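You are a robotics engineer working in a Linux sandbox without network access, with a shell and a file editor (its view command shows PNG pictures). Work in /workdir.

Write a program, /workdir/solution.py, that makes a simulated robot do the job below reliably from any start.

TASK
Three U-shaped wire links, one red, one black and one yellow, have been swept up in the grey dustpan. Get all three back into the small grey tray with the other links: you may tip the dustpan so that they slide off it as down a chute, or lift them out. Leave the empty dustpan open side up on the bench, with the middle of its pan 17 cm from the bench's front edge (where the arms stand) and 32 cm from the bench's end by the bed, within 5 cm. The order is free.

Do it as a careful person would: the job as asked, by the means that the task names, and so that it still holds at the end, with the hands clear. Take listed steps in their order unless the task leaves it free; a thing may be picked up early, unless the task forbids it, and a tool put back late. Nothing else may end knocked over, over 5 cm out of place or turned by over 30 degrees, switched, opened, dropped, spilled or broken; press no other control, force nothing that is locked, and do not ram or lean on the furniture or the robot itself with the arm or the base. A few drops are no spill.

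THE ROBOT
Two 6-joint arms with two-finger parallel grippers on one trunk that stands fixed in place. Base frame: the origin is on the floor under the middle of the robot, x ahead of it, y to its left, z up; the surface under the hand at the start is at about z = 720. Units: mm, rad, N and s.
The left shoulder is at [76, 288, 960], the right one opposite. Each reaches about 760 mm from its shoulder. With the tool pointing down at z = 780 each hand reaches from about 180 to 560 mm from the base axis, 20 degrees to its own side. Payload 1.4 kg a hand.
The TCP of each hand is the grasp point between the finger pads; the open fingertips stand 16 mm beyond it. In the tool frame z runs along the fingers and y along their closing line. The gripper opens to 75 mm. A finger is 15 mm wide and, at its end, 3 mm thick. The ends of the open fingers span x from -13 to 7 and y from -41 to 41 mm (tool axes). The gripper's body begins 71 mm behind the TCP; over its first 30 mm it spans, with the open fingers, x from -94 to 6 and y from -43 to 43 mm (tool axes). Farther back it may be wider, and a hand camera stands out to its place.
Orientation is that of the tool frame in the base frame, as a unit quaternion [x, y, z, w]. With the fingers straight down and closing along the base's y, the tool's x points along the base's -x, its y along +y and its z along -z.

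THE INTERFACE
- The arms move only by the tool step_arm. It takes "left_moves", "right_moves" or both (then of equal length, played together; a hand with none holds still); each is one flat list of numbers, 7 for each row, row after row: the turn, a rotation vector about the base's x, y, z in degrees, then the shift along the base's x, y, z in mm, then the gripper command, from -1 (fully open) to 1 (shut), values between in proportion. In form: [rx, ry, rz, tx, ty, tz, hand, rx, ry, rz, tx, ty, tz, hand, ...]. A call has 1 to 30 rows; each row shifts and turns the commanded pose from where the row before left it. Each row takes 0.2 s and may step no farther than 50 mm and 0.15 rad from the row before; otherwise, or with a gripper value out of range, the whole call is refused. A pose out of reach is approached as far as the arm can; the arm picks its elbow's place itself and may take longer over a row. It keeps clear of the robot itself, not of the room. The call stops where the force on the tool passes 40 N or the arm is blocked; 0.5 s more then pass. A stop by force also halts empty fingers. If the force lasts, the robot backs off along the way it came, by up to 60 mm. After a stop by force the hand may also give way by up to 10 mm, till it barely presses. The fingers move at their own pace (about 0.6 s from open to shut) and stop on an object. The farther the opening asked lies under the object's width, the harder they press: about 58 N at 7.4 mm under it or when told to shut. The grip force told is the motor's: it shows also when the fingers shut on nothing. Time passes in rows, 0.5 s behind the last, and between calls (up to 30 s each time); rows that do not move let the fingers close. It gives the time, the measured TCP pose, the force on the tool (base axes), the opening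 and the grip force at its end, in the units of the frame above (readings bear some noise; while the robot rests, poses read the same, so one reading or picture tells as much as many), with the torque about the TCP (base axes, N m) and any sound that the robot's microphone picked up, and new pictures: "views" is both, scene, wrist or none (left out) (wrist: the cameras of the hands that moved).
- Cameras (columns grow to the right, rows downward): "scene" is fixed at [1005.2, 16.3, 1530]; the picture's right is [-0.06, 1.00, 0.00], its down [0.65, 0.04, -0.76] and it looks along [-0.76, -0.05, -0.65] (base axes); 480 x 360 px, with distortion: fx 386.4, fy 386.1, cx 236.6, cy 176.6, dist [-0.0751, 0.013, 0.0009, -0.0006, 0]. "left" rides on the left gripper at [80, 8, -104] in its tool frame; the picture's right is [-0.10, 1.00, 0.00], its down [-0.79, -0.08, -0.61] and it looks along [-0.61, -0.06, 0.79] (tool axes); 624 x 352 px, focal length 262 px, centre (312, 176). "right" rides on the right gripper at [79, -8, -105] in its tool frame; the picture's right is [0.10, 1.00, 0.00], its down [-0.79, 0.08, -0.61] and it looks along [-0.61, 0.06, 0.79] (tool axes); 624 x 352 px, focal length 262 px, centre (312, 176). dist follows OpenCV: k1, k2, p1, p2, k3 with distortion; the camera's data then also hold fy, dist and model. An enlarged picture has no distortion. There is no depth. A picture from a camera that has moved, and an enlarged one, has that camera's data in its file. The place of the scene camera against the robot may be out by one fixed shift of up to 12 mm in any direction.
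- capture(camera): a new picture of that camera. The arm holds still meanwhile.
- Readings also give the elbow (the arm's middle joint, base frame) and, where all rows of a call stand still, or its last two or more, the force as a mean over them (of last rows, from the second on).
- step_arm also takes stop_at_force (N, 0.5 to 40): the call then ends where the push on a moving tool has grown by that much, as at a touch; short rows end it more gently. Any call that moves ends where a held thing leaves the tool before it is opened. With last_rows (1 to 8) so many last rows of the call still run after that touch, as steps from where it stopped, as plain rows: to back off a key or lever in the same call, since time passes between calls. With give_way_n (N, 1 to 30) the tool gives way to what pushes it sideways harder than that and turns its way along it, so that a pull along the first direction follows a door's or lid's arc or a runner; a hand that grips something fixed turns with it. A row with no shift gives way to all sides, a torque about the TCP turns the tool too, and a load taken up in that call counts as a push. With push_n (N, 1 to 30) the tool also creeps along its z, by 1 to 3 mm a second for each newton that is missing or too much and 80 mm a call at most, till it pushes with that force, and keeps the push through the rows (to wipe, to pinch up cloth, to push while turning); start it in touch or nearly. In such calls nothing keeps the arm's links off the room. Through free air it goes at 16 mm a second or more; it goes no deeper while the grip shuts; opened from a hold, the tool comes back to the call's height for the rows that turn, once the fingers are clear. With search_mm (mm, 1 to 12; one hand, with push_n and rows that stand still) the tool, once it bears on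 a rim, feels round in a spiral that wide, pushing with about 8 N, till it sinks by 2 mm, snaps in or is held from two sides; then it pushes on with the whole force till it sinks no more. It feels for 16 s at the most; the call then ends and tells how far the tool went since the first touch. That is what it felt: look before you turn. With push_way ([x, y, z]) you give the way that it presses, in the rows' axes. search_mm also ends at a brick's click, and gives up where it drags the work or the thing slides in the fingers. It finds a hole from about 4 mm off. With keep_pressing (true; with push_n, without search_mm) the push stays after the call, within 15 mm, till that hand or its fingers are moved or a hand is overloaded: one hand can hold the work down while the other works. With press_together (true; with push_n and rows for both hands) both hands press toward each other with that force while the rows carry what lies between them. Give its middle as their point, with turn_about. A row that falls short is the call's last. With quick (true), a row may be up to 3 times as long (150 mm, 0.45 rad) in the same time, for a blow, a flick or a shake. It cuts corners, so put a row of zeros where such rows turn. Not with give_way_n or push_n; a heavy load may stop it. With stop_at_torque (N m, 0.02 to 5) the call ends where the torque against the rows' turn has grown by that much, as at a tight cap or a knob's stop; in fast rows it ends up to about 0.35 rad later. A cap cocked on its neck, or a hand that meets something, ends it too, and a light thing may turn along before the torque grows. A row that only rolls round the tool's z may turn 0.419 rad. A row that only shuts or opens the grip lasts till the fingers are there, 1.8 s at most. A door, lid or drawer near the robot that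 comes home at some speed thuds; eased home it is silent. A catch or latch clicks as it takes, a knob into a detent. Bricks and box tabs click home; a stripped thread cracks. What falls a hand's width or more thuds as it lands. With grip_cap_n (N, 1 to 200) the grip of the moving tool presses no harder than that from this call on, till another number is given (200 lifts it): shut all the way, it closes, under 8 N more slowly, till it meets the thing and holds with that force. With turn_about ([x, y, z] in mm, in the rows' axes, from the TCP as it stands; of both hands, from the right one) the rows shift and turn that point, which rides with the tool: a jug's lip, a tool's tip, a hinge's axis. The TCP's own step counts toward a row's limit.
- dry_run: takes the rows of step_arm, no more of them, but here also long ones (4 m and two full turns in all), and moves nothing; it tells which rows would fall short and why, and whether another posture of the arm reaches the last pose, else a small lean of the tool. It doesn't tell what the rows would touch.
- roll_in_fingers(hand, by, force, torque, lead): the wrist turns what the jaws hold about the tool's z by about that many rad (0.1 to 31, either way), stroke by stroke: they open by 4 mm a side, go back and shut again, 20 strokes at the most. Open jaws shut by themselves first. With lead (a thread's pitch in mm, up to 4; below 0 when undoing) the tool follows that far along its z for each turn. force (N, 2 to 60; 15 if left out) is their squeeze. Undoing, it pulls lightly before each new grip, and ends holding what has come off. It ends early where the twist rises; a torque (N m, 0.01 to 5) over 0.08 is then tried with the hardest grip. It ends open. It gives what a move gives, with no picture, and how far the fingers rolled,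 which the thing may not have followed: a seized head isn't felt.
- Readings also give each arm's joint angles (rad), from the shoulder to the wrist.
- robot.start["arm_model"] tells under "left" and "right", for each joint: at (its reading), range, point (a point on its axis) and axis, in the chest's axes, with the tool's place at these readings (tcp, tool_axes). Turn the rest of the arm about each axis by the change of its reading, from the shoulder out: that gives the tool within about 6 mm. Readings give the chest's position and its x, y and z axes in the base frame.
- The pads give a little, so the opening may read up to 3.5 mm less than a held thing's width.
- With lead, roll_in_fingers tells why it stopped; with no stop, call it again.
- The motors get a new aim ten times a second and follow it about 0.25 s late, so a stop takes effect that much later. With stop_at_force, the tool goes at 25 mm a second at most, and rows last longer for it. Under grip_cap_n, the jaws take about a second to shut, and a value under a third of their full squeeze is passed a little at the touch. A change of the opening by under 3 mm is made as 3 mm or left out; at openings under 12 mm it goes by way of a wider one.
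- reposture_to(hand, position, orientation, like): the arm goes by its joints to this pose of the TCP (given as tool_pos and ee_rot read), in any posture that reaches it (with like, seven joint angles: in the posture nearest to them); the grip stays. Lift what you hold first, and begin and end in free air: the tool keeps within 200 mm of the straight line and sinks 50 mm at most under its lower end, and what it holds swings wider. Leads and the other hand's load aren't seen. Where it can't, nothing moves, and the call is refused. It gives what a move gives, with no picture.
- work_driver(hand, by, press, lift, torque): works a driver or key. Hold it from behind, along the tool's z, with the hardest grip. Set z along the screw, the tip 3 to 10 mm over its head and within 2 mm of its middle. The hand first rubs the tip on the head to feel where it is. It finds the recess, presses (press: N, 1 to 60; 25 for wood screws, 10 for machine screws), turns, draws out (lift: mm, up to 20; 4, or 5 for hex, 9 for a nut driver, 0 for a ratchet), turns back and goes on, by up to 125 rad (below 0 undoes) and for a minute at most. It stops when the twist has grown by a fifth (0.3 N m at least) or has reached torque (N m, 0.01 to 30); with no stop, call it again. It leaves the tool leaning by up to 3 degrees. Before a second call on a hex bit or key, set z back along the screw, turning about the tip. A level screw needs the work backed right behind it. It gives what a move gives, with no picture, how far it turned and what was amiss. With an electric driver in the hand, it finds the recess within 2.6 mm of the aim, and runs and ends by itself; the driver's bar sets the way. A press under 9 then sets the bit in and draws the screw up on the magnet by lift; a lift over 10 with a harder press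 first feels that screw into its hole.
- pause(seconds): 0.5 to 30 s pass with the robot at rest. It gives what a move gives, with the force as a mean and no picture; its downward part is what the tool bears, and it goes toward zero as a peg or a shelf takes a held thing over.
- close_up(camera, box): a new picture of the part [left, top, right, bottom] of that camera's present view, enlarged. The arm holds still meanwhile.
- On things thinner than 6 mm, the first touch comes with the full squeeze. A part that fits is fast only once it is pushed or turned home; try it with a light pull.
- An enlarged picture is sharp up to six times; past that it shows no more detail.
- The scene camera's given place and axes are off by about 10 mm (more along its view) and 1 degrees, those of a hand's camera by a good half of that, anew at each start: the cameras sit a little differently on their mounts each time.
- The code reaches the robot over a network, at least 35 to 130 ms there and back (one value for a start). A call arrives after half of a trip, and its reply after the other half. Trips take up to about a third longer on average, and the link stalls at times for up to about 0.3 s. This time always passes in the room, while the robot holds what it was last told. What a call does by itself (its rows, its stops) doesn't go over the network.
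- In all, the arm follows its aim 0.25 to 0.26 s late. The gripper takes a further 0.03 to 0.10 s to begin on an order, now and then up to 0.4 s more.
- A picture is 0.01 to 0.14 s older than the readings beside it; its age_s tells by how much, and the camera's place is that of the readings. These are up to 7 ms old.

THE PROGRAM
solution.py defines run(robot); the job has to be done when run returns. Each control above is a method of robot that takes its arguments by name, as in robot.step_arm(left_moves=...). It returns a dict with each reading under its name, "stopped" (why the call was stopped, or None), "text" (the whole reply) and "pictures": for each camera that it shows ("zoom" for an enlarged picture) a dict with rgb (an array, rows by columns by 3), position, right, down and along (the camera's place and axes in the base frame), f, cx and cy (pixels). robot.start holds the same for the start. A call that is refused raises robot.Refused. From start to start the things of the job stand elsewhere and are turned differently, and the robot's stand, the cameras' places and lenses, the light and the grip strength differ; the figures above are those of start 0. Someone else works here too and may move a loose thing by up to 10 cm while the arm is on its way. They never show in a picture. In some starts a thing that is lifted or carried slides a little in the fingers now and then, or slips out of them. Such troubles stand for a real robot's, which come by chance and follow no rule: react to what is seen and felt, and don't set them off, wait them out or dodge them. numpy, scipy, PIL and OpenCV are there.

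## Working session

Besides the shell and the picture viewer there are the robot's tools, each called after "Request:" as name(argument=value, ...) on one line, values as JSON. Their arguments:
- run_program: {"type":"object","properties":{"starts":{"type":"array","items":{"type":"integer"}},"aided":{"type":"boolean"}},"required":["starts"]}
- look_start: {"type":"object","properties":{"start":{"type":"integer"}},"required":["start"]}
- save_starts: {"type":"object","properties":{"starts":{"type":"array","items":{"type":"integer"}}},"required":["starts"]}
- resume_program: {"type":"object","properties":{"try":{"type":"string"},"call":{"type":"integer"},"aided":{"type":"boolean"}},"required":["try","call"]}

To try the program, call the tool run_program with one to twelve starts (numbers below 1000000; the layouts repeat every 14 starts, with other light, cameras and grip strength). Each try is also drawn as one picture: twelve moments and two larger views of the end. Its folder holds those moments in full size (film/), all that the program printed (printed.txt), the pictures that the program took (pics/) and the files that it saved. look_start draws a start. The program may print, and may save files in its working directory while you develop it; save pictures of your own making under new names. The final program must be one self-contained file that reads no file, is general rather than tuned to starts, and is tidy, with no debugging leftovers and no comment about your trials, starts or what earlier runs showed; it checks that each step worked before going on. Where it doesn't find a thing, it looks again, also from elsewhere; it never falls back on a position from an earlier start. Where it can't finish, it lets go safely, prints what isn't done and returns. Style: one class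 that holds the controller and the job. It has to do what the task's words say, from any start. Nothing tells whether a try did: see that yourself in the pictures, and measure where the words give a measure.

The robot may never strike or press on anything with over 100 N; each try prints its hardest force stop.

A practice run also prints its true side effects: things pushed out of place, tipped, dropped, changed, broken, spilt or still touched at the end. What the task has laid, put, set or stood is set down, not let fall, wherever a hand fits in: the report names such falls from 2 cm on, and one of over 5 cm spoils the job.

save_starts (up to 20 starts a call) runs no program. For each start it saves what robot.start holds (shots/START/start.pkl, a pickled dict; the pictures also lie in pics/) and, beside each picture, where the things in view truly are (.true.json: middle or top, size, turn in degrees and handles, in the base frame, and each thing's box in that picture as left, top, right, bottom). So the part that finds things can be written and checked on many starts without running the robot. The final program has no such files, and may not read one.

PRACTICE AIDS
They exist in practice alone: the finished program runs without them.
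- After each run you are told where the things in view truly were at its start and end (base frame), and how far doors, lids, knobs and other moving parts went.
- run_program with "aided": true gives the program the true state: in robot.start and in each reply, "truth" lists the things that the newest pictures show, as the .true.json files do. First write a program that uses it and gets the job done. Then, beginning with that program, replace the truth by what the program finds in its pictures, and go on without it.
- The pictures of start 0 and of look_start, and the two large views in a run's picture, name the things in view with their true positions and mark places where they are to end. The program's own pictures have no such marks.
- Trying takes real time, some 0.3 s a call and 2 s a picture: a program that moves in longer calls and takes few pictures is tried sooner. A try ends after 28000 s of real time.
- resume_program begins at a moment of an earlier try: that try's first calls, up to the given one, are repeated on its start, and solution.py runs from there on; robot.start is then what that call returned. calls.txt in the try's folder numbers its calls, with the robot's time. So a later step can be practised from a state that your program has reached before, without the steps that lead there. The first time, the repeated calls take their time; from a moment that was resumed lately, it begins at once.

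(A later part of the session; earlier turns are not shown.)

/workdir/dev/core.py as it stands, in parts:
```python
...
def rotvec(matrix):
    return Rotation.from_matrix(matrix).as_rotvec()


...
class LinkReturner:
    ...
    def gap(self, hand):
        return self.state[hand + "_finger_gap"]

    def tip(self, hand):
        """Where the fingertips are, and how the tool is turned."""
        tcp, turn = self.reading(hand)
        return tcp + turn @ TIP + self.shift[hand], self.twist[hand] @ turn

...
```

```bash
cd /workdir; sed -n 305,520p dev/core.py
```

```text
    rgb, usable = lay_out(view, points)
    marks = thin_marks(rgb, colour) * ndimage.binary_erosion(usable, iterations=2)
    scores = np.array([cv2.filter2D(marks, -1, pattern, borderType=cv2.BORDER_CONSTANT) for pattern in LINK_PATTERNS])
    if allowed is not None:
        scores *= allowed(points)
    turn, row, column = np.unravel_index(scores.argmax(), scores.shape)
    near = scores[np.arange(turn - 2, turn + 3) % len(scores), max(row - 2, 0):row + 3, max(column - 2, 0):column + 3]
    weights = np.maximum(near.max((1, 2)) - 0.85 * near.max(), 1e-9)
    yaw = LINK_YAWS[turn] + LINK_YAWS[1] * np.average(np.arange(-2, 3), weights=weights)
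    return np.r_[points[row, column, :2], yaw], float(near.max())


def tray_contents(view, tray):
    """Points, in the tray's frame, at which something lies on its floor."""
    points = lattice(np.arange(-84, 85), np.arange(-59, 60), FLOOR + 1.5)
    rgb, usable = lay_out(view, to_base(tray, points))
    plain = cv2.medianBlur(np.clip(rgb, 0, 255).astype(np.uint8), 15).astype(np.float32)
    odd = np.abs(cv2.GaussianBlur(np.log((rgb + 8) / (plain + 8)), (0, 0), 0.7)).max(2) > 0.085
    eye = to_thing(tray, view["eye"])
    at_rim = points + (eye - points) * (TRAY["high"] - points[..., 2:]) / (eye[2] - points[..., 2:])
    labels, _ = ndimage.label(odd & usable & in_tray(points, 7) & in_tray(at_rim, 6))
    sizes = np.bincount(labels.ravel())
    return points[(labels > 0) & (sizes[labels] >= 10)][::3]


def in_tray(points, margin=0.0):
    return (np.abs(points[..., 0]) < TRAY["end"] - margin) & (np.abs(points[..., 1]) < TRAY["side"] - margin)


def in_pan(points, margin=0.0):
    return ((points[..., 0] > PAN["back"] + margin) & (points[..., 0] < PAN["front"] - margin)
            & (np.abs(points[..., 1]) < PAN["side"] - margin))


def finger_room(obstacles, places, yaws, gap, length=0.0):
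    """The least distance from the obstacles' tops to fingers that stand at each place and yaw and hold a thing so
    long. The fingers widen upward and slant away from their camera."""
    height = np.maximum(obstacles[:, 2] - places[:, None, 2], 0)
    offset = obstacles[:, :2] - places[:, None, :2]
    cos, sin = np.cos(yaws)[:, None], np.sin(yaws)[:, None]
    ahead, aside = offset[..., 0] * cos + offset[..., 1] * sin, offset[..., 1] * cos - offset[..., 0] * sin
    ahead = np.maximum(ahead - np.maximum(9 + 0.6 * height, length / 2), -ahead - max(8, length / 2))
    aside = np.abs(aside) - gap / 2 - 3 - 0.27 * height
    apart = np.hypot(np.maximum(ahead, 0), np.maximum(aside, 0)) + np.minimum(np.maximum(ahead, aside), 0)
    return apart.min(1)


class LinkReturner:
    """The controller of both arms, and the job."""

    def __init__(self, robot):
        self.robot, self.state = robot, robot.start
        self.arms = {hand: self.read_arm(hand) for hand in HANDS}
        self.aim = {hand: self.reading(hand) for hand in HANDS}  # the commanded pose
        self.aim_lost = dict.fromkeys(HANDS, False)
        self.opening = dict.fromkeys(HANDS, FULL_GAP)
        self.holding = dict.fromkeys(HANDS)  # the height at which the fingertips took hold, over the thing's foot
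        self.mount = dict.fromkeys(HANDS)  # how far each camera sits from its given place, tool axes
        self.shift = {hand: np.zeros(3) for hand in HANDS}  # from the fingertips as read to where they are
        self.twist = {hand: np.eye(3) for hand in HANDS}
        self.fixed_at = dict.fromkeys(HANDS)  # the pose at which shift and twist were last measured
        self.things = dict(pan=None, tray=None)
        self.corner = None
        self.links = dict.fromkeys(COLOURS)
        self.lost_at = {}
        self.contents = np.zeros((0, 3))  # what lies in the tray now, and what did at first, in its frame
        self.first_contents = None

    # ---- The arms

    def read_arm(self, hand):
        model = self.state["arm_model"][hand]
        chest, axes = np.array(self.state["chest position"]), np.array(self.state["chest axes"]).T
        at, limits, points, directions = (np.array(model[key])[JOINTS] for key in ("at", "range", "point", "axis"))
        return dict(at=at, limits=limits, points=points @ axes.T + chest, axes=directions @ axes.T,
                    tcp=axes @ model["tcp"] + chest, turn=axes @ np.array(model["tool_axes"]).T)

    def reading(self, hand):
        return np.array(self.state[hand + "_tool_pos"]), Rotation.from_quat(self.state[hand + "_ee_rot"]).as_matrix()

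    def gap(self, hand):
        return self.state[hand + "_finger_gap"]

    def tip(self, hand):
        """Where the fingertips are, and how the tool is turned."""
        tcp, turn = self.reading(hand)
        return tcp + turn @ TIP + self.shift[hand], self.twist[hand] @ turn

    def forward(self, hand, angles):
        """The TCP's place and turn at these joint angles, and the joints' points and axes."""
        arm, turn, offset, points, axes = self.arms[hand], np.eye(3), np.zeros(3), [], []
        for point, axis, angle in zip(arm["points"], arm["axes"], angles - arm["at"]):
            points.append(turn @ point + offset)
            axes.append(turn @ axis)
            step = rot(axis * angle)
            offset, turn = offset + turn @ (point - step @ point), turn @ step
        return turn @ arm["tcp"] + offset, turn @ arm["turn"], np.array(points), np.array(axes)

    def inverse(self, hand, tcp, turn, angles=None):
        """The joint angles for a pose, near the given ones or else in the usual posture."""
        arm = self.arms[hand]
        if angles is None:
            angles = arm["at"].copy()
            now, then = ((point - arm["points"][0])[:2] for point in (arm["points"][3], tcp - 43 * turn[:, 0]))
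            angles[0] += arm["axes"][0, 2] * wrap(np.arctan2(*then[::-1]) - np.arctan2(*now[::-1]))
            _, facing, _, axes = self.forward(hand, angles)
            angles[5] = wrap(angles[5] + rotvec(turn @ facing.T) @ axes[5])
        for _ in range(80):
            place, facing, points, axes = self.forward(hand, angles)
            error = np.r_[tcp - place, 200 * rotvec(turn @ facing.T)]
            if np.linalg.norm(error) < 0.05:
                return angles
            slopes = np.r_[np.cross(axes, place - points).T, 200 * axes.T]
            step = np.linalg.solve(slopes.T @ slopes + 25 * np.eye(6), slopes.T @ error)
            angles = np.clip(angles + step / max(1, np.abs(step).max() / 0.4), *arm["limits"].T)
        raise Setback(f"the {hand} hand can't reach {np.round(tcp)}")

    def strain(self, hand, places, yaws, slack=0.0):
        """How awkward it is to stand upright with the fingertips at each place and yaw; infinite out of reach."""
        base, shoulder = self.arms[hand]["points"][:2]
        places = places - self.shift[hand]
        yaws = yaws - rotvec(self.twist[hand])[2]
        wrist = places[..., :2] + 42 * np.stack([np.cos(yaws), np.sin(yaws)], -1) - base[:2]
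        radius = np.linalg.norm(wrist, axis=-1)
        stretch = np.hypot(radius - np.linalg.norm((shoulder - base)[:2]), places[..., 2] + 256 - shoulder[2])
        roll = np.degrees(np.abs(wrap(yaws - np.arctan2(wrist[..., 1], wrist[..., 0]))))
        inner = np.minimum(radius, np.linalg.norm(places[..., :2] - base[:2], axis=-1))
        strain = np.maximum(stretch - 440, 0) / 10 + np.maximum(roll - 70, 0) / 15 + np.maximum(220 - inner, 0) / 15
        return np.where((stretch < 488 + slack) & (roll < 106 + slack / 3) & (inner > 160 - slack), strain, np.inf)

    def send(self, hand, poses, **options):
        """Plays commanded poses, one a row."""
        rows, grip = [], float(np.clip(1 - 2 * self.opening[hand] / FULL_GAP, -1, 1))
        last = self.aim[hand]
        for tcp, turn in poses:
            rows += [*map(float, np.degrees(rotvec(turn @ last[1].T))), *map(float, tcp - last[0]), grip]
            last = tcp, turn
        try:
            self.state = self.robot.step_arm(**{hand + "_moves": rows}, **options)
        except self.robot.Refused as refusal:
            raise Setback(f"a move was refused: {refusal}")
        self.aim[hand] = last
        if self.state["stopped"] or "out of reach" in self.state["text"]:
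            self.aim[hand], self.aim_lost[hand] = self.reading(hand), True
            raise Setback(f"the {hand} hand stopped short: {self.state['stopped'] or 'out of reach'}")

    def move(self, hand, place, yaw=None, step=25.0, touching=False):
        """Takes the fingertips along a straight line. Each joint is led by the lag that its friction gives it."""
        turn = self.twist[hand].T @ (self.tip(hand)[1] if yaw is None else upright(yaw))
        goal = place - self.shift[hand] - turn @ TIP
        start = self.reading(hand)
        first = self.inverse(hand, *start, np.array(self.state[hand + "_joint angles"])[JOINTS])
        last = self.inverse(hand, goal, turn)
        lead = self.inverse(hand, *self.aim[hand], first) - first
        count = int(max(np.linalg.norm(goal - start[0]) / step, np.abs(last - first).max() / 0.07,
                        np.linalg.norm(rotvec(turn @ start[1].T)) / 0.08)) + 3
        poses, angles, passed = [], first, first
        for part in np.arange(1, count + 1) / count:
            part = 0.4 * part + 0.3 * (1 - np.cos(np.pi * part))
            facing = self.forward(hand, first + part * (last - first))[1]
            angles = self.inverse(hand, start[0] + part * (goal - start[0]), facing, angles)
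            moving = np.abs(angles - passed) > 0.0015
            lead = np.where(moving, np.sign(angles - passed) * FRICTION_LAG, lead)
            passed = np.where(moving, angles, passed)
            poses.append(self.forward(hand, angles + lead)[:2])
        for i in range(0, count, 30):
            self.send(hand, poses[i:i + 30])
        if not touching:
            self.refresh_aim(hand, angles, lead)

    def refresh_aim(self, hand, angles, lead):
        """After a move through free air, what the joints miss tells of an error in the aim as it is kept here."""
        miss = self.inverse(hand, *self.reading(hand), angles) - angles
        if self.aim_lost[hand] or np.abs(miss).max() < 0.03:
            self.aim[hand] = self.forward(hand, angles + lead + (1 if self.aim_lost[hand] else 0.25) * miss)[:2]
            self.aim_lost[hand] = False

    def settle(self, hand, place, yaw, within=2.5, step=15.0):
        for _ in range(3):
            self.move(hand, place, yaw, step)
            if np.linalg.norm(self.tip(hand)[0] - place) < within:
                return
        if np.linalg.norm(self.tip(hand)[0] - place) > within + 6:
            raise Setback(f"the {hand} hand doesn't get to {np.round(place)}")

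    def rise(self, hand, z, step=15.0):
        self.move(hand, np.r_[self.tip(hand)[0][:2], z], step=step)

    def grip(self, hand, opening, force=20.0, **options):
        self.opening[hand] = opening
        self.send(hand, [self.aim[hand]] * 2, grip_cap_n=force, **options)

    def park(self, hand):
        """Lifts an empty hand clear and takes it to its own side."""
        place = self.tip(hand)[0]
        if np.linalg.norm(place - PARK[hand]) < 70:
            return
        if place[2] < BENCH_Z + 85:
            self.rise(hand, BENCH_Z + 50)
            base = self.arms[hand]["points"][0]
            inward = np.r_[(base - place)[:2], 0] * 0.03
            self.move(hand, np.r_[place[:2], BENCH_Z + 95] + inward)
        self.move(hand, PARK[hand], 0.0, step=32)

    # ---- Seeing

    def hand_view(self, hand):
        """A picture from the hand at rest, with its camera where it is believed to be."""
        self.send(hand, [self.aim[hand]], views="wrist")
        view = make_view(self.state["pictures"][hand])
        (tcp, read), (tip, turn) = self.reading(hand), self.tip(hand)
        mount = np.zeros(3) if self.mount[hand] is None else self.mount[hand]
        view["eye"] = tip + turn @ (read.T @ (view["eye"] - tcp) + mount - TIP)
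        view["axes"] = view["axes"] @ self.twist[hand].T
        hide_fingers(view, tip, turn, self.gap(hand))
        return view
```

```bash
cd /workdir; sed -n 520,700p dev/core.py; cat dev/sheet.py dev/t1.py
```

```text
        return view

    def calibrate(self, hand):
        """Finds where the camera sits against the fingers, from their tips at two openings."""
        for offset in ([0, 0, 0], [30, 0, -50], [0, 60, -20], [20, -60, -60], [60, 0, 0]):
            if any(offset):
                self.move(hand, PARK[hand] + offset, 0.0)
            views, gaps = [], []
            for opening in (FULL_GAP, 22.0):
                self.grip(hand, opening)
                views.append(self.hand_view(hand))
                gaps.append(self.gap(hand))
            tip, turn = self.tip(hand)
            corners = np.array([(TIP_CORNER + [0, gaps[i] / 2, 0]) * [1, s, 1]
                                for i, s in ((0, -1), (1, -1), (1, 1), (0, 1))])

            def pixels(mount):
                return project(views[1], tip + (corners - TIP - mount) @ turn.T).ravel()

            seen = finger_corners(views[0]["rgb"], views[1]["rgb"], int(pixels(0)[1::2].mean()) + 8)
            if seen is None:
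                continue
            mount = np.zeros(3)
            for _ in range(5):
                slopes = np.array([pixels(mount + nudge) - pixels(mount) for nudge in np.eye(3)]).T
                mount += np.linalg.lstsq(slopes, seen.ravel() - pixels(mount), rcond=None)[0]
            if np.abs(seen.ravel() - pixels(mount)).max() < 2.5 and np.linalg.norm(mount) < 30:
                self.mount[hand] = mount
                return
        raise Setback(f"the {hand} camera doesn't make out the fingertips")

    def locate(self, hand, kind):
        """Fits the pan or the tray in a new picture from the hand. That corrects the hand's pose, or the thing's if
        it has been moved. Gives the corrected view, and whether the thing was found."""
        view, pose, (tip, turn) = self.hand_view(hand), self.things[kind], self.tip(hand)
        stale = 1.0
        if self.fixed_at[hand] is not None:
            place, facing = self.fixed_at[hand]
            stale = min(1, np.linalg.norm(tip - place) / 400 + np.linalg.norm(rotvec(turn @ facing.T)) / 1.5)
        doubts = 0.008 + 0.04 * stale, 1.2 + 5 * stale
        fit = None
        for span, swing, share in ((48, 0.2, 0.85), (150, 0.7, 0.65)):
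            steps = np.arange(-span, span + 1, 6.0)
            yaws = pose[2] + np.arange(-swing, swing + 0.01, 0.05)
            poses = likely_poses(view, kind, lattice(steps, steps) + to_base(pose, np.zeros(3)), yaws, 3)
            fit = best_fit(view, kind, poses + [pose] + ([fit["pose"]] if fit else []), tip, *doubts)
            if fit and fit["share"] > share:
                break
        if not fit or fit["spread"][:2].max() > 4:
            return view, False
        view = moved(view, fit["change"], tip)
        self.twist[hand] = rot([*fit["change"][:2], 0]) @ self.twist[hand]
        self.shift[hand] = self.shift[hand] + fit["change"][2] * UP
        slide = to_base(pose, to_thing(fit["pose"], tip)) - tip
        swing = wrap(pose[2] - fit["pose"][2])
        if np.linalg.norm(slide) < (50 if self.fixed_at[hand] is None else 10 + 15 * stale) and abs(swing) < 0.14:
            self.twist[hand] = rot(swing * UP) @ self.twist[hand]
            self.shift[hand] = self.shift[hand] + slide
            view["eye"] = to_base(pose, to_thing(fit["pose"], view["eye"]))
            view["axes"] = view["axes"] @ rot(swing * UP).T
        else:
            self.carry_along(kind, fit["pose"])
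        self.fixed_at[hand] = self.tip(hand)
        for other in HANDS:
            if self.fixed_at[other] is None:
                self.shift[other] = self.shift[hand] * [1, 1, 0]
        return view, True

    def carry_along(self, kind, pose):
        """Takes a new pose for the pan or the tray, and for the links in it."""
        old, inside = self.things[kind], dict(pan=in_pan, tray=in_tray)[kind]
        for colour, link in self.links.items():
            if link is not None and old is not None and inside(local := to_thing(old, to_base(link, np.zeros(3)))):
                self.links[colour] = np.r_[to_base(pose, local)[:2], link[2] + pose[2] - old[2]]
        self.things[kind] = pose

    def close_up(self, whole, middle, radius):
        """An enlarged scene picture of the bench round a place."""
        size = np.array(whole["usable"].shape[::-1])
        half = whole["f"] * radius / ((middle - whole["eye"]) @ whole["axes"][2]) * np.array([1, 0.8])
        centre = np.clip(project(whole, middle), half, size - half)
        box = np.clip(np.r_[centre - half, centre + half], 0, np.r_[size, size])
        reply = self.robot.close_up(camera="scene", box=[int(edge) for edge in box])
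        return make_view(reply["pictures"]["zoom"])

    def spot_thing(self, whole, kind):
        """Finds the pan or the tray with the scene camera, and gives its close-up."""
        places = lattice(np.arange(120, 600, 8.0), np.arange(-560, 620, 8.0), BENCH_Z).reshape(-1, 3)
        if kind == "tray":
            places = places[~in_pan(to_thing(self.things["pan"], places), -30)]
        period = 2 * np.pi if kind == "pan" else np.pi
        poses = likely_poses(whole, kind, places, np.arange(0, period, 0.075), 3)
        fit = best_fit(whole, kind, poses, whole["eye"], 1e-5, 8)
        if fit:
            middle = to_base(fit["pose"], [-40 if kind == "pan" else 0, 0, 10])
            view = self.close_up(whole, middle, 200 if kind == "pan" else 125)
            fit = best_fit(view, kind, [fit["pose"]], view["eye"], 1e-5, 8)
        if not fit:
            raise Setback(f"the scene camera doesn't show the {kind}")
        # The fit may have changed the camera's height; the picture is scaled about the thing instead.
        middle = to_base(fit["pose"], np.zeros(3))
        ray = middle - fit["change"][2] * UP - view["eye"]
        place = view["eye"] + ray * (BENCH_Z - view["eye"][2]) / ray[2]
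        view["eye"] = place - ray
        yaw = fit["pose"][2]
        if self.things[kind] is not None:
            yaw = self.things[kind][2] + wrap(yaw - self.things[kind][2], period)
        self.carry_along(kind, np.r_[place[:2], yaw])
        return view

    def survey(self):
        """Looks at the bench from the scene camera: its corner, the pan, the tray and the three links."""
        whole = make_view(self.robot.capture(camera="scene")["pictures"]["scene"])
        if self.corner is None:
            self.corner = find_corner(whole)
        views = {kind: self.spot_thing(whole, kind) for kind in self.things}
        self.contents = tray_contents(views["tray"], self.things["tray"])
        if self.first_contents is None:
            self.first_contents = self.contents
        for colour in COLOURS:
            before = self.links[colour]
            self.links[colour] = self.seek_link(colour, whole, views)
            if self.links[colour] is None and before is not None:
                self.lost_at[colour] = before

    def seek_link(self, colour, whole, views):
        pan, tray = self.things["pan"], self.things["tray"]
        searches = [(views["pan"], pan, 165, lambda points: in_pan(to_thing(pan, points))),
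                    (views["tray"], tray, 100, lambda points: in_tray(to_thing(tray, points)) & self.is_new(points))]
        link, score = max((find_link(view, colour, to_base(pose, FLOOR * UP), radius, allowed)
                           for view, pose, radius, allowed in searches), key=lambda match: match[1])
        if score > 0.45:
            return link
        between = to_base((to_base(pan, [PAN["front"], 0, 0]) + to_base(tray, np.zeros(3))) * [0.5, 0.5, 0], np.zeros(3))
        last = self.links[colour] if self.links[colour] is not None else self.lost_at.get(colour)
        for middle in ([] if last is None else [to_base(last, np.zeros(3))]) + [between]:
            link, score = find_link(self.close_up(whole, middle, 150), colour, middle, 130, self.is_new)
            if score > 0.45:
                return link
        return None

    def is_new(self, points):
        """Which points lie apart from the links that were in the tray at first."""
        local = to_thing(self.things["tray"], points)
        free = np.ones((171, 121), bool)
        free[tuple((self.first_contents[:, :2] + [85, 60]).astype(int).T)] = False
        away = ndimage.map_coordinates(ndimage.distance_transform_edt(free), [local[..., 0] + 85, local[..., 1] + 60],
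                                       order=0, cval=99)
        return away > 7

    def level(self, place):
        """The point under a place on whatever lies there."""
        point = np.r_[place[:2], BENCH_Z]
        on_pan = to_thing(self.things["pan"], point)
        if in_pan(on_pan):
            return point + UP * np.interp(on_pan[0], [PAN["lip"], PAN["front"]], [FLOOR, 0.5])
        return point + UP * FLOOR * in_tray(to_thing(self.things["tray"], point))

    def is_home(self, colour):
        link = self.links[colour]
        return link is not None and in_tray(to_thing(self.things["tray"], to_base(link, [[15, 0, 0], [-15, 0, 0]])), 1).all()

    # ---- Planning

    def walls(self):
        """Points on top of the walls of pan and tray and of the handle."""
        pan = [strung(pan_rim(1)[::-1] + pan_rim(-1))]
        pan += [strung([[PAN["back"], y, 60], [-232, y, 64]]) for y in (-10, 10)]
        pan += [strung([[PAN["back"] + 14, s * PAN["side"], PAN["high"]] for s in (-1, 1)])]
        rim = [[x * (TRAY["end"] - 1), y * (TRAY["side"] - 1), TRAY["high"]]
               for x, y in ((1, 1), (-1, 1), (-1, -1), (1, -1), (1, 1))]
        return np.r_[to_base(self.things["pan"], np.concatenate(pan)), to_base(self.things["tray"], strung(rim))]

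    def obstacles(self, colour):
        """All that the fingers should keep off while they handle this link."""
        shape = np.c_[np.r_[LINK, [[-16, 5], [-16, -5]]], np.full(len(LINK) + 2, FLOOR + 3)]
        others = [to_base(link, shape) for name, link in self.links.items() if name != colour and link is not None]
        return np.concatenate([self.walls(), to_base(self.things["tray"], self.contents), *others])

    def choose_grasp(self, hand, colour, slack=0.0):
        """The cheapest way for this hand to take the link across its width: cost, place, yaw and opening."""
import pickle,sys,numpy as np
from PIL import Image,ImageDraw
def pics(run):
    log=pickle.load(open(f'/workdir/runs/{run}/log.pkl','rb'))[0]
    out=[]
    for tag,s,h in log[1:]:
        for c,p in (s.get('pictures') or {}).items(): out.append((tag,c,p,s))
    return out
def sheet(ims,cols,path='/tmp/v.png',scale=1.0):
    ims=[Image.fromarray(np.ascontiguousarray(i)) for i in ims]
    ims=[i.resize((int(i.width*scale),int(i.height*scale)),Image.LANCZOS) for i in ims]
    w=max(i.width for i in ims);h=max(i.height for i in ims)
    W=Image.new('RGB',(w*cols,h*((len(ims)+cols-1)//cols)))
    for k,i in enumerate(ims): W.paste(i,((k%cols)*w,(k//cols)*h))
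    W.save(path)
if __name__=='__main__':
    P=pics(sys.argv[1]); print([(i,t,c) for i,(t,c,p,s) in enumerate(P)])
    sheet([p['rgb'] for t,c,p,s in P if c!='zoom'],3,scale=0.75)
import pickle,time,json,sys
from vis import *
from sheet import *
np.set_printoptions(suppress=True,linewidth=200,precision=1)
def truth(i):
    T={}
    for c in ('scene','left','right'):
        for t in json.load(open(f'../shots/{i%14}/pics/000_{c}.true.json'))['things']: T[t['name']]=t
    p=T['dustpan']['centre'];t=T['grey link tray']
    return T,np.array([p[0],p[1]+61,np.pi/2]),np.array([*t['centre'][:2],np.radians(t['yaw'])])
if __name__=='__main__':
  for i in range(14):
    d=pickle.load(open(f'../shots/{i}/start.pkl','rb')); v=make_view(d['pictures']['scene']); T,pan,tray=truth(i)
    t0=time.time();o=[]
    for kind,tr,per in(('pan',pan,2*np.pi),('tray',tray,np.pi)):
        p=search(v,kind,np.arange(150,560,8.),np.arange(-500,560,8.),np.arange(0,per,0.08))
        r=fit_edges(v,kind,p)
        e=r[0]-tr;e[2]=np.degrees(wrap(e[2],per)); o+=[kind,e,round(r[2],2)]
    print(i,*o,round(time.time()-t0,1))
```

```bash
cd /workdir; sed -n 280,306p dev/core.py; cat solution.py | head -80; cat dev/t5.py
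```

```text
    elif colour == "yellow":
        strength = (np.minimum(red, green) - blue) / 55
    else:
        strength = -np.log(np.maximum(red, blue)) / 0.55
    disc = cv2.getStructuringElement(cv2.MORPH_ELLIPSE, (7, 7))
    return np.clip(cv2.morphologyEx(strength, cv2.MORPH_TOPHAT, disc), 0, 1)


def link_pattern(yaw):
    """Weights, at 1 mm, that add up marks on a link so turned and take off those beside it."""
    line = strung(LINK, 0.5) @ rot(yaw * UP)[:2, :2].T
    cells = lattice(np.arange(-23, 24), np.arange(-23, 24))[..., None, :2]
    away = np.linalg.norm(cells - line, axis=-1).min(-1)
    wire, beside = np.clip(1.6 - away, 0, 1), (away > 3) & (away < 5.5)
    return (wire / wire.sum() - beside / beside.sum()).astype(np.float32)


LINK_YAWS = np.radians(np.arange(0, 360, 7.5))
LINK_PATTERNS = [link_pattern(yaw) for yaw in LINK_YAWS]


def find_link(view, colour, middle, radius, allowed=None):
    """The best match for a link near the middle, on its level: the pose, and a score from 0 to 1."""
    steps = np.arange(-radius - 20, radius + 21, 1.0)
    points = lattice(steps, steps, 1.5) + middle
    rgb, usable = lay_out(view, points)
    marks = thin_marks(rgb, colour) * ndimage.binary_erosion(usable, iterations=2)
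import numpy as np, pickle, cv2
from scipy.spatial.transform import Rotation
JOINTS=[0,1,3,4,5,6]
LAG=np.array([4,11,9,7,3,8])*1e-3
def rot(v): return cv2.Rodrigues(np.asarray(v,float))[0]
def rotvec(R): return Rotation.from_matrix(R).as_rotvec()
def ori(yaw,lean=0):
    return rot([0,0,np.radians(yaw)])@rot([0,np.radians(180-lean),0])
class X:
    def __init__(s,robot):
        s.r=robot; s.s=robot.start; s.log=[('start',robot.start,None)]; s.g={'left':-1,'right':-1}
        s.cmd={h:s.pose(h) for h in s.g}; s.rec=[]
        c=np.array(s.s['chest position']); A=np.array(s.s['chest axes']).T; s.m={}
        for h in s.g:
            m=s.s['arm_model'][h]
            s.m[h]=dict(at=np.array(m['at'])[JOINTS],rng=np.array(m['range'])[JOINTS],pt=np.array(m['point'])[JOINTS]@A.T+c,ax=np.array(m['axis'])[JOINTS]@A.T,tcp=A@np.array(m['tcp'])+c,R=A@np.array(m['tool_axes']).T)
    def pose(s,h): return np.array(s.s[h+'_tool_pos']),Rotation.from_quat(s.s[h+'_ee_rot']).as_matrix()
    def q(s,h): return np.array(s.s[h+'_joint angles'])[JOINTS]
    def fk(s,h,q):
        m=s.m[h];R=np.eye(3); t=np.zeros(3); P=[];Ax=[]
        for pt,ax,a in zip(m['pt'],m['ax'],q-m['at']):
            P.append(R@pt+t); Ax.append(R@ax); r=rot(ax*a)
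            t=t+R@(pt-r@pt); R=R@r
        return R@m['tcp']+t,R@m['R'],np.array(P),np.array(Ax)
    def ik(s,h,p,R,q):
        m=s.m[h]
        for it in range(60):
            p0,R0,P,Ax=s.fk(h,q)
            e=np.r_[p-p0,200*rotvec(R@R0.T)]
            if np.linalg.norm(e)<0.05: return q
            J=np.r_[np.cross(Ax,p0-P).T,200*Ax.T]
            dq=np.linalg.solve(J.T@J+25*np.eye(6),J.T@e)
            q=np.clip(q+dq*min(1,0.4/np.abs(dq).max()),m['rng'][:,0],m['rng'][:,1])
        return None
    def go(s,h,p,R,tag='',views='none',step=25,**k):
        p=np.array(p,float); p0,R0=s.pose(h); q0=s.ik(h,p0,R0,s.q(h)); w=rotvec(R@R0.T)
        lag=s.ik(h,*s.cmd[h],q0)-q0
        n=int(min(29,np.ceil(max(np.linalg.norm(p-p0)/step,np.linalg.norm(w)/0.09))+2))
        rows=[];q=q0; held=q0.copy(); sg=np.zeros(6)
        for u in np.arange(1,n+1)/n:
            u=0.4*u+0.6*(0.5-0.5*np.cos(np.pi*u))
            q=s.ik(h,p0+u*(p-p0),rot(u*w)@R0,q)
            if q is None: print('unreach',tag,p); return False
            mv=np.abs(q-held)>0.0015
            sg[mv]=np.sign(q-held)[mv]; lag[mv]=(sg*LAG)[mv]; held[mv]=q[mv]
            rows.append(s.fk(h,q+lag)[:2])
        out=[];c=s.cmd[h]
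        for r in rows:
            out+=list(np.degrees(rotvec(r[1]@c[1].T)))+list(r[0]-c[0])+[s.g[h]]; c=r
        s.cmd[h]=c
        s.s=s.r.step_arm(**{h+'_moves':[float(v) for v in out]},views=views,**k); s.log.append((tag,s.s,h))
        p1,R1=s.pose(h); q1=s.ik(h,p1,R1,s.q(h))
        s.rec.append((h,q0,q,lag,sg,q1,p1-p))
        print(tag,h,p.round(0),'err',(p1-p).round(1),'lag',(1000*(q+lag-q1)).round(0),'sg',sg,s.s['stopped'],[l for l in s.s['text'].split('\n') if 'reach' in l])
        return True
    def zoom(s,c,box,tag):
        a=s.r.close_up(camera=c,box=[int(b) for b in box]); s.log.append((tag,a,c)); return a
    def cap(s,c,tag):
        a=s.r.capture(camera=c); s.log.append((tag,a,c)); return a
def run(robot):
    np.set_printoptions(suppress=True,linewidth=200)
    import sys; sys.stdout=open('out.txt','w',buffering=1)
    x=X(robot)
    try:
        T={t['name']:t for t in robot.start['truth']}
        park={'left':[250,320,1000],'right':[250,-320,1000]}
        for h in park: x.go(h,park[h],ori(0),tag='park')
        a=x.cap('scene','scene')
        T.update({t['name']:t for t in a['truth']})
        for n in ('dustpan','grey link tray'):
            P=a['pictures']['scene']; d=np.array(T[n]['centre'])-P['position']; z=d@P['along']
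            u,v=P['cx']+P['f']*(d@P['right'])/z,P['cy']+P['f']*(d@P['down'])/z
            w=P['f']/z*(215 if n=='dustpan' else 125)
            b=np.array([u-w,v-.75*w,u+w,v+.75*w])
            x.zoom('scene',np.clip(b,0,[480,360,480,360]),'z'+n)
        tr=np.array(T['grey link tray']['centre'],float);tr[2]=724
        Ls={c:np.array(T[f'narrow {c} wire link']['centre']) for c in('red','black','yellow')}
        h='right'; x.g[h]=0
        x.go(h,Ls['black']+[0,-40,190],ori(90),tag='panhigh',views='wrist')
        x.go(h,Ls['black']+[0,0,110],ori(90),tag='pan',views='wrist')
import pickle,time,json,sys,glob
from core import *
from sheet import *
from t1 import truth
np.set_printoptions(suppress=True,linewidth=200,precision=1)
for i in sorted(int(x.split('/')[-1]) for x in glob.glob('../shots/*')):
    d=pickle.load(open(f'../shots/{i}/start.pkl','rb')); v=make_view(d['pictures']['scene']); T,pan,tray=truth(i)
    t0=time.time();o=[]
    places = lattice(np.arange(120, 600, 8.0), np.arange(-560, 620, 8.0), BENCH_Z).reshape(-1, 3)
    for kind,tr,per in(('pan',pan,2*np.pi),('tray',tray,np.pi)):
        r=best_fit(v,kind,likely_poses(v,kind,places,np.arange(0,per,0.075),3),v['eye'],1e-5,8)
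        if r is None: o+=[kind,None]; continue
        places=places[~in_pan(to_thing(r['pose'],places),-30)]
        m=to_base(r['pose'],np.zeros(3));ray=m-r['change'][2]*UP-v['eye'];pl=v['eye']+ray*(720-v['eye'][2])/ray[2]
        e=np.r_[pl[:2],r['pose'][2]]-tr;e[2]=np.degrees(wrap(e[2],per)); o+=[kind,e,round(r['share'],2)]
    c=find_corner(v); b=T['bench front']['top']
    print(i,*o,'goal err',None if c is None else to_base(c,[170,320,0])[:2]-[b[0]+40,b[1]-230],round(time.time()-t0,1))
```

View /workdir/start0/pics/000_scene.png

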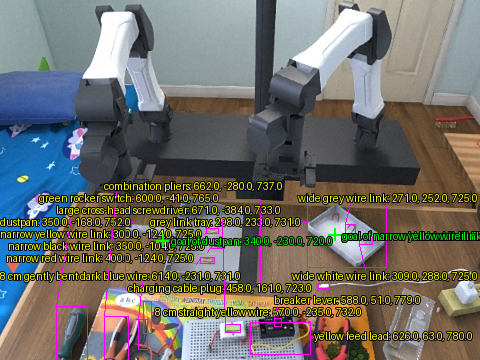

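```bash
cd /workdir; cat > dev/hook.py <<'EOF'


# ---------------- development logging ----------------
import pickle as _pickle, sys as _sys, traceback as _tb, time as _time


def run(robot):
    np.set_printoptions(suppress=True, linewidth=220, precision=1)
    real = _sys.stdout
    _sys.stdout = open('out.txt', 'w', buffering=1)
    G = globals()
    LOG = []
    depth = [0]
    ncall = [0]

    class Proxy:
        start, Refused = robot.start, robot.Refused

        def __getattr__(self, name):
            f = getattr(robot, name)

            def call(**k):
                r = f(**k)
                ncall[0] += 1
                if r.get('stopped') or 'sound' in r.get('text', '') or 'reach' in r.get('text', ''):
                    print('   !!', ncall[0], r.get('stopped'), [l for l in r['text'].split('\n') if 'sound' in l or 'reach' in l])
                LOG.append(('call', ncall[0], name, k, r))
                return r
            return call

    def short(x):
        if isinstance(x, dict):
            if 'rgb' in x: return '<view>'
            return '{' + ', '.join(f'{k}: {short(v)}' for k, v in x.items()) + '}'
        if isinstance(x, (tuple, list)): return '(' + ', '.join(short(v) for v in x) + ')'
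        if isinstance(x, np.ndarray):
            if x.size > 12: return f'<{x.shape}>'
            return '[' + ' '.join(f'{v:.3f}' if abs(v) < 7 else f'{v:.1f}' for v in x.ravel()) + ']'
        if isinstance(x, (float, np.floating)): return f'{x:.2f}'
        if callable(x): return 'fn'
        return str(x)

    def trace(owner, name, method, after=None, enter=False):
        f = getattr(owner, name) if method else owner[name]

        def g(*a, **k):
            shown = a[1:] if method else a
            if enter: print(' ' * depth[0] + f'> {name}{short(shown)} #{ncall[0]}')
            depth[0] += 1
            t = _time.process_time()
            try:
                r = f(*a, **k)
            finally:
                depth[0] -= 1
            t = _time.process_time() - t
            print(' ' * depth[0] + f'{name}{short(shown)} -> {short(r)}' + (' ' + after(*a, **k) if after else '') + f' #{ncall[0]}' + (f' cpu {t:.1f}' if t > 1 else ''))
            return r
        if method: setattr(owner, name, g)
        else: owner[name] = g

    def quiet(name, keep):
        f = G[name]

        def g(*a, **k):
            r = f(*a, **k)
            LOG.append((name, ncall[0], keep(*a, **k), r))
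            return r
        G[name] = g

    def pack(v):
        return dict(v, rgb=np.clip(v['rgb'], 0, 255).astype(np.uint8), usable=(v['usable'] > 0.99))
    quiet('best_fit', lambda v, kind, poses, *a: (pack(v), kind, poses, a))
    quiet('find_link', lambda v, c, m, r, *a, **k: (pack(v), c, m, r))
    f0 = G['best_fit']

    def bf(view, kind, poses, *a):
        r = f0(view, kind, poses, *a)
        print(' ' * depth[0] + f'fit {kind} {short(r)}')
        return r
    G['best_fit'] = bf
    trace(G, 'find_link', False)
    C = LinkReturner
    hs = lambda s, h, *a, **k: f"shift {short(s.shift[h])} twist {np.degrees(rotvec(s.twist[h]))}"
    trace(C, 'locate', True, hs)
    trace(C, 'calibrate', True, lambda s, h: short(s.mount[h]))
    trace(C, 'move', True, lambda s, h, p, *a, **k: f"err {s.tip(h)[0] - p} F {np.array(s.state[h + '_contact_force'])} gap {s.gap(h)} t {s.state['time']}")
    trace(C, 'grip', True, lambda s, h, *a, **k: f"gap {s.gap(h)} force {s.state[h + '_grasp_force']}")
    trace(C, 'survey', True, lambda s: f"{short(s.things)} {short(s.links)} corner {short(s.corner)} contents {len(s.contents)}", True)
    for n in ('pick', 'put', 'move_pan', 'choose_transfer', 'search'):
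        if hasattr(C, n): trace(C, n, True, None, True)
    job = None
    try:
        job = C(Proxy())
        job.run()
    except Exception:
        _tb.print_exc(file=_sys.stdout)
    finally:
        _sys.stdout.close()
        _sys.stdout = real
        _pickle.dump((robot.start, LOG), open('log.pkl', 'wb'))
        print(''.join(l for l in open('out.txt') if l.startswith(('Done', 'Not done', 'Setback', 'Traceback', '   !!')))[-900:], 'calls', ncall[0], 'time', job.state['time'] if job else None)
EOF
cat > dev/mk.sh <<'EOF'
#!/bin/bash
cd /workdir; cat dev/core.py dev/hook.py > solution.py; python -c "import ast;ast.parse(open('solution.py').read())"
EOF
chmod +x dev/mk.sh; dev/mk.sh; nproc
```

```text
2
```

Request:
run_program(starts=[0])

```text
start 0: the program ran to its end; ended at 405 s after 214 calls; force stops 0; side effects: none; picture: runs/006_start0/film.png
truly, at the start (base frame, mm): narrow red wire link middle [400.0, -124.0, 725.0], turned -90.0 degrees; grey link tray middle [298.0, 233.0, 731.0], turned -137.0 degrees; narrow black wire link middle [350.0, -104.0, 725.0], turned -90.0 degrees; narrow yellow wire link middle [300.0, -124.0, 725.0], turned -90.0 degrees; dustpan middle [350.0, -168.0, 752.0], turned 90.0 degrees; bench front top [300.0, 0.0, 720.0], turned -90.0 degrees; charging cable plug middle [458.0, 161.0, 723.0], turned -78.0 degrees; 8 cm straight yellow wire middle [570.0, -235.0, 732.0]; wide grey wire link middle [271.0, 252.0, 725.0], turned -35.0 degrees; breaker lever middle [588.0, 51.0, 779.0], turned to -22.0 degrees (shut -22.0, open 22.0); wide white wire link middle [309.0, 288.0, 725.0], turned -58.0 degrees; 8 cm gently bent dark blue wire middle [614.0, -231.0, 731.0]; large cross-head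 screwdriver middle [671.0, -384.0, 733.0], turned 2.0 degrees; green rocker switch middle [600.0, -41.0, 765.0], turned to -8.0 degrees (shut -8.0, open 8.0); yellow feed lead middle [626.0, 63.0, 780.0]; combination pliers middle [662.0, -280.0, 737.0], turned -7.0 degrees
truly, at the end (base frame, mm): narrow red wire link middle [333.0, 239.0, 725.0], turned -135.0 degrees; grey link tray middle [294.0, 225.0, 731.0], turned -137.0 degrees; narrow black wire link middle [311.0, 206.0, 725.0], turned -46.0 degrees; narrow yellow wire link middle [276.0, 175.0, 725.0], turned -43.0 degrees; dustpan middle [329.0, -294.0, 752.0], turned 90.0 degrees; bench front top [300.0, 0.0, 720.0], turned -90.0 degrees; wide grey wire link middle [267.0, 245.0, 725.0], turned -35.0 degrees; wide white wire link middle [306.0, 281.0, 725.0], turned -58.0 degrees; wide orange wire link middle [230.0, 209.0, 725.0], turned -12.0 degrees; white charging cable middle [451.0, 349.0, 749.0]; charging cable plug middle [458.0, 161.0, 723.0], turned -78.0 degrees; white charger middle [490.0, 469.0, 771.0], turned -77.0 degrees; black lamp cord middle [296.0, 601.0, 738.0]; empty blister pack middle [553.0, 342.0, 725.0], turned -28.0 degrees; power strip middle [478.0, 522.0, 735.0], turned -77.0 degrees; 8 cm straight yellow wire middle [570.0, -235.0, 732.0]
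truly, parts that move: breaker lever turns from -22 (shut) to 22 (open) degrees: -22 at the start, -22 to -22 on the way, -22 at the end; green rocker switch turns from -8 (shut) to 8 (open) degrees: -8 at the start, -8 to -8 on the way, -8 at the end; long-nose pliers handle turns from 0 (shut) to 32 (open) degrees: 4 at the start, 4 to 4 on the way, 4 at the end; power strip switch turns from -10 (shut) to 10 (open) degrees: 10 at the start, 10 to 10 on the way, 10 at the end; combination pliers handle turns from 0 (shut) to 32 (open) degrees: 0 at the start, 0 to 0 on the way, 0 at the end
Setback: the left camera doesn't make out the fingertips.
Setback: the left camera doesn't make out the fingertips.
Setback: the left camera doesn't make out the fingertips.
Done: the three links lie in the tray and the dustpan stands in its place.
 calls 214 time 402.8
```

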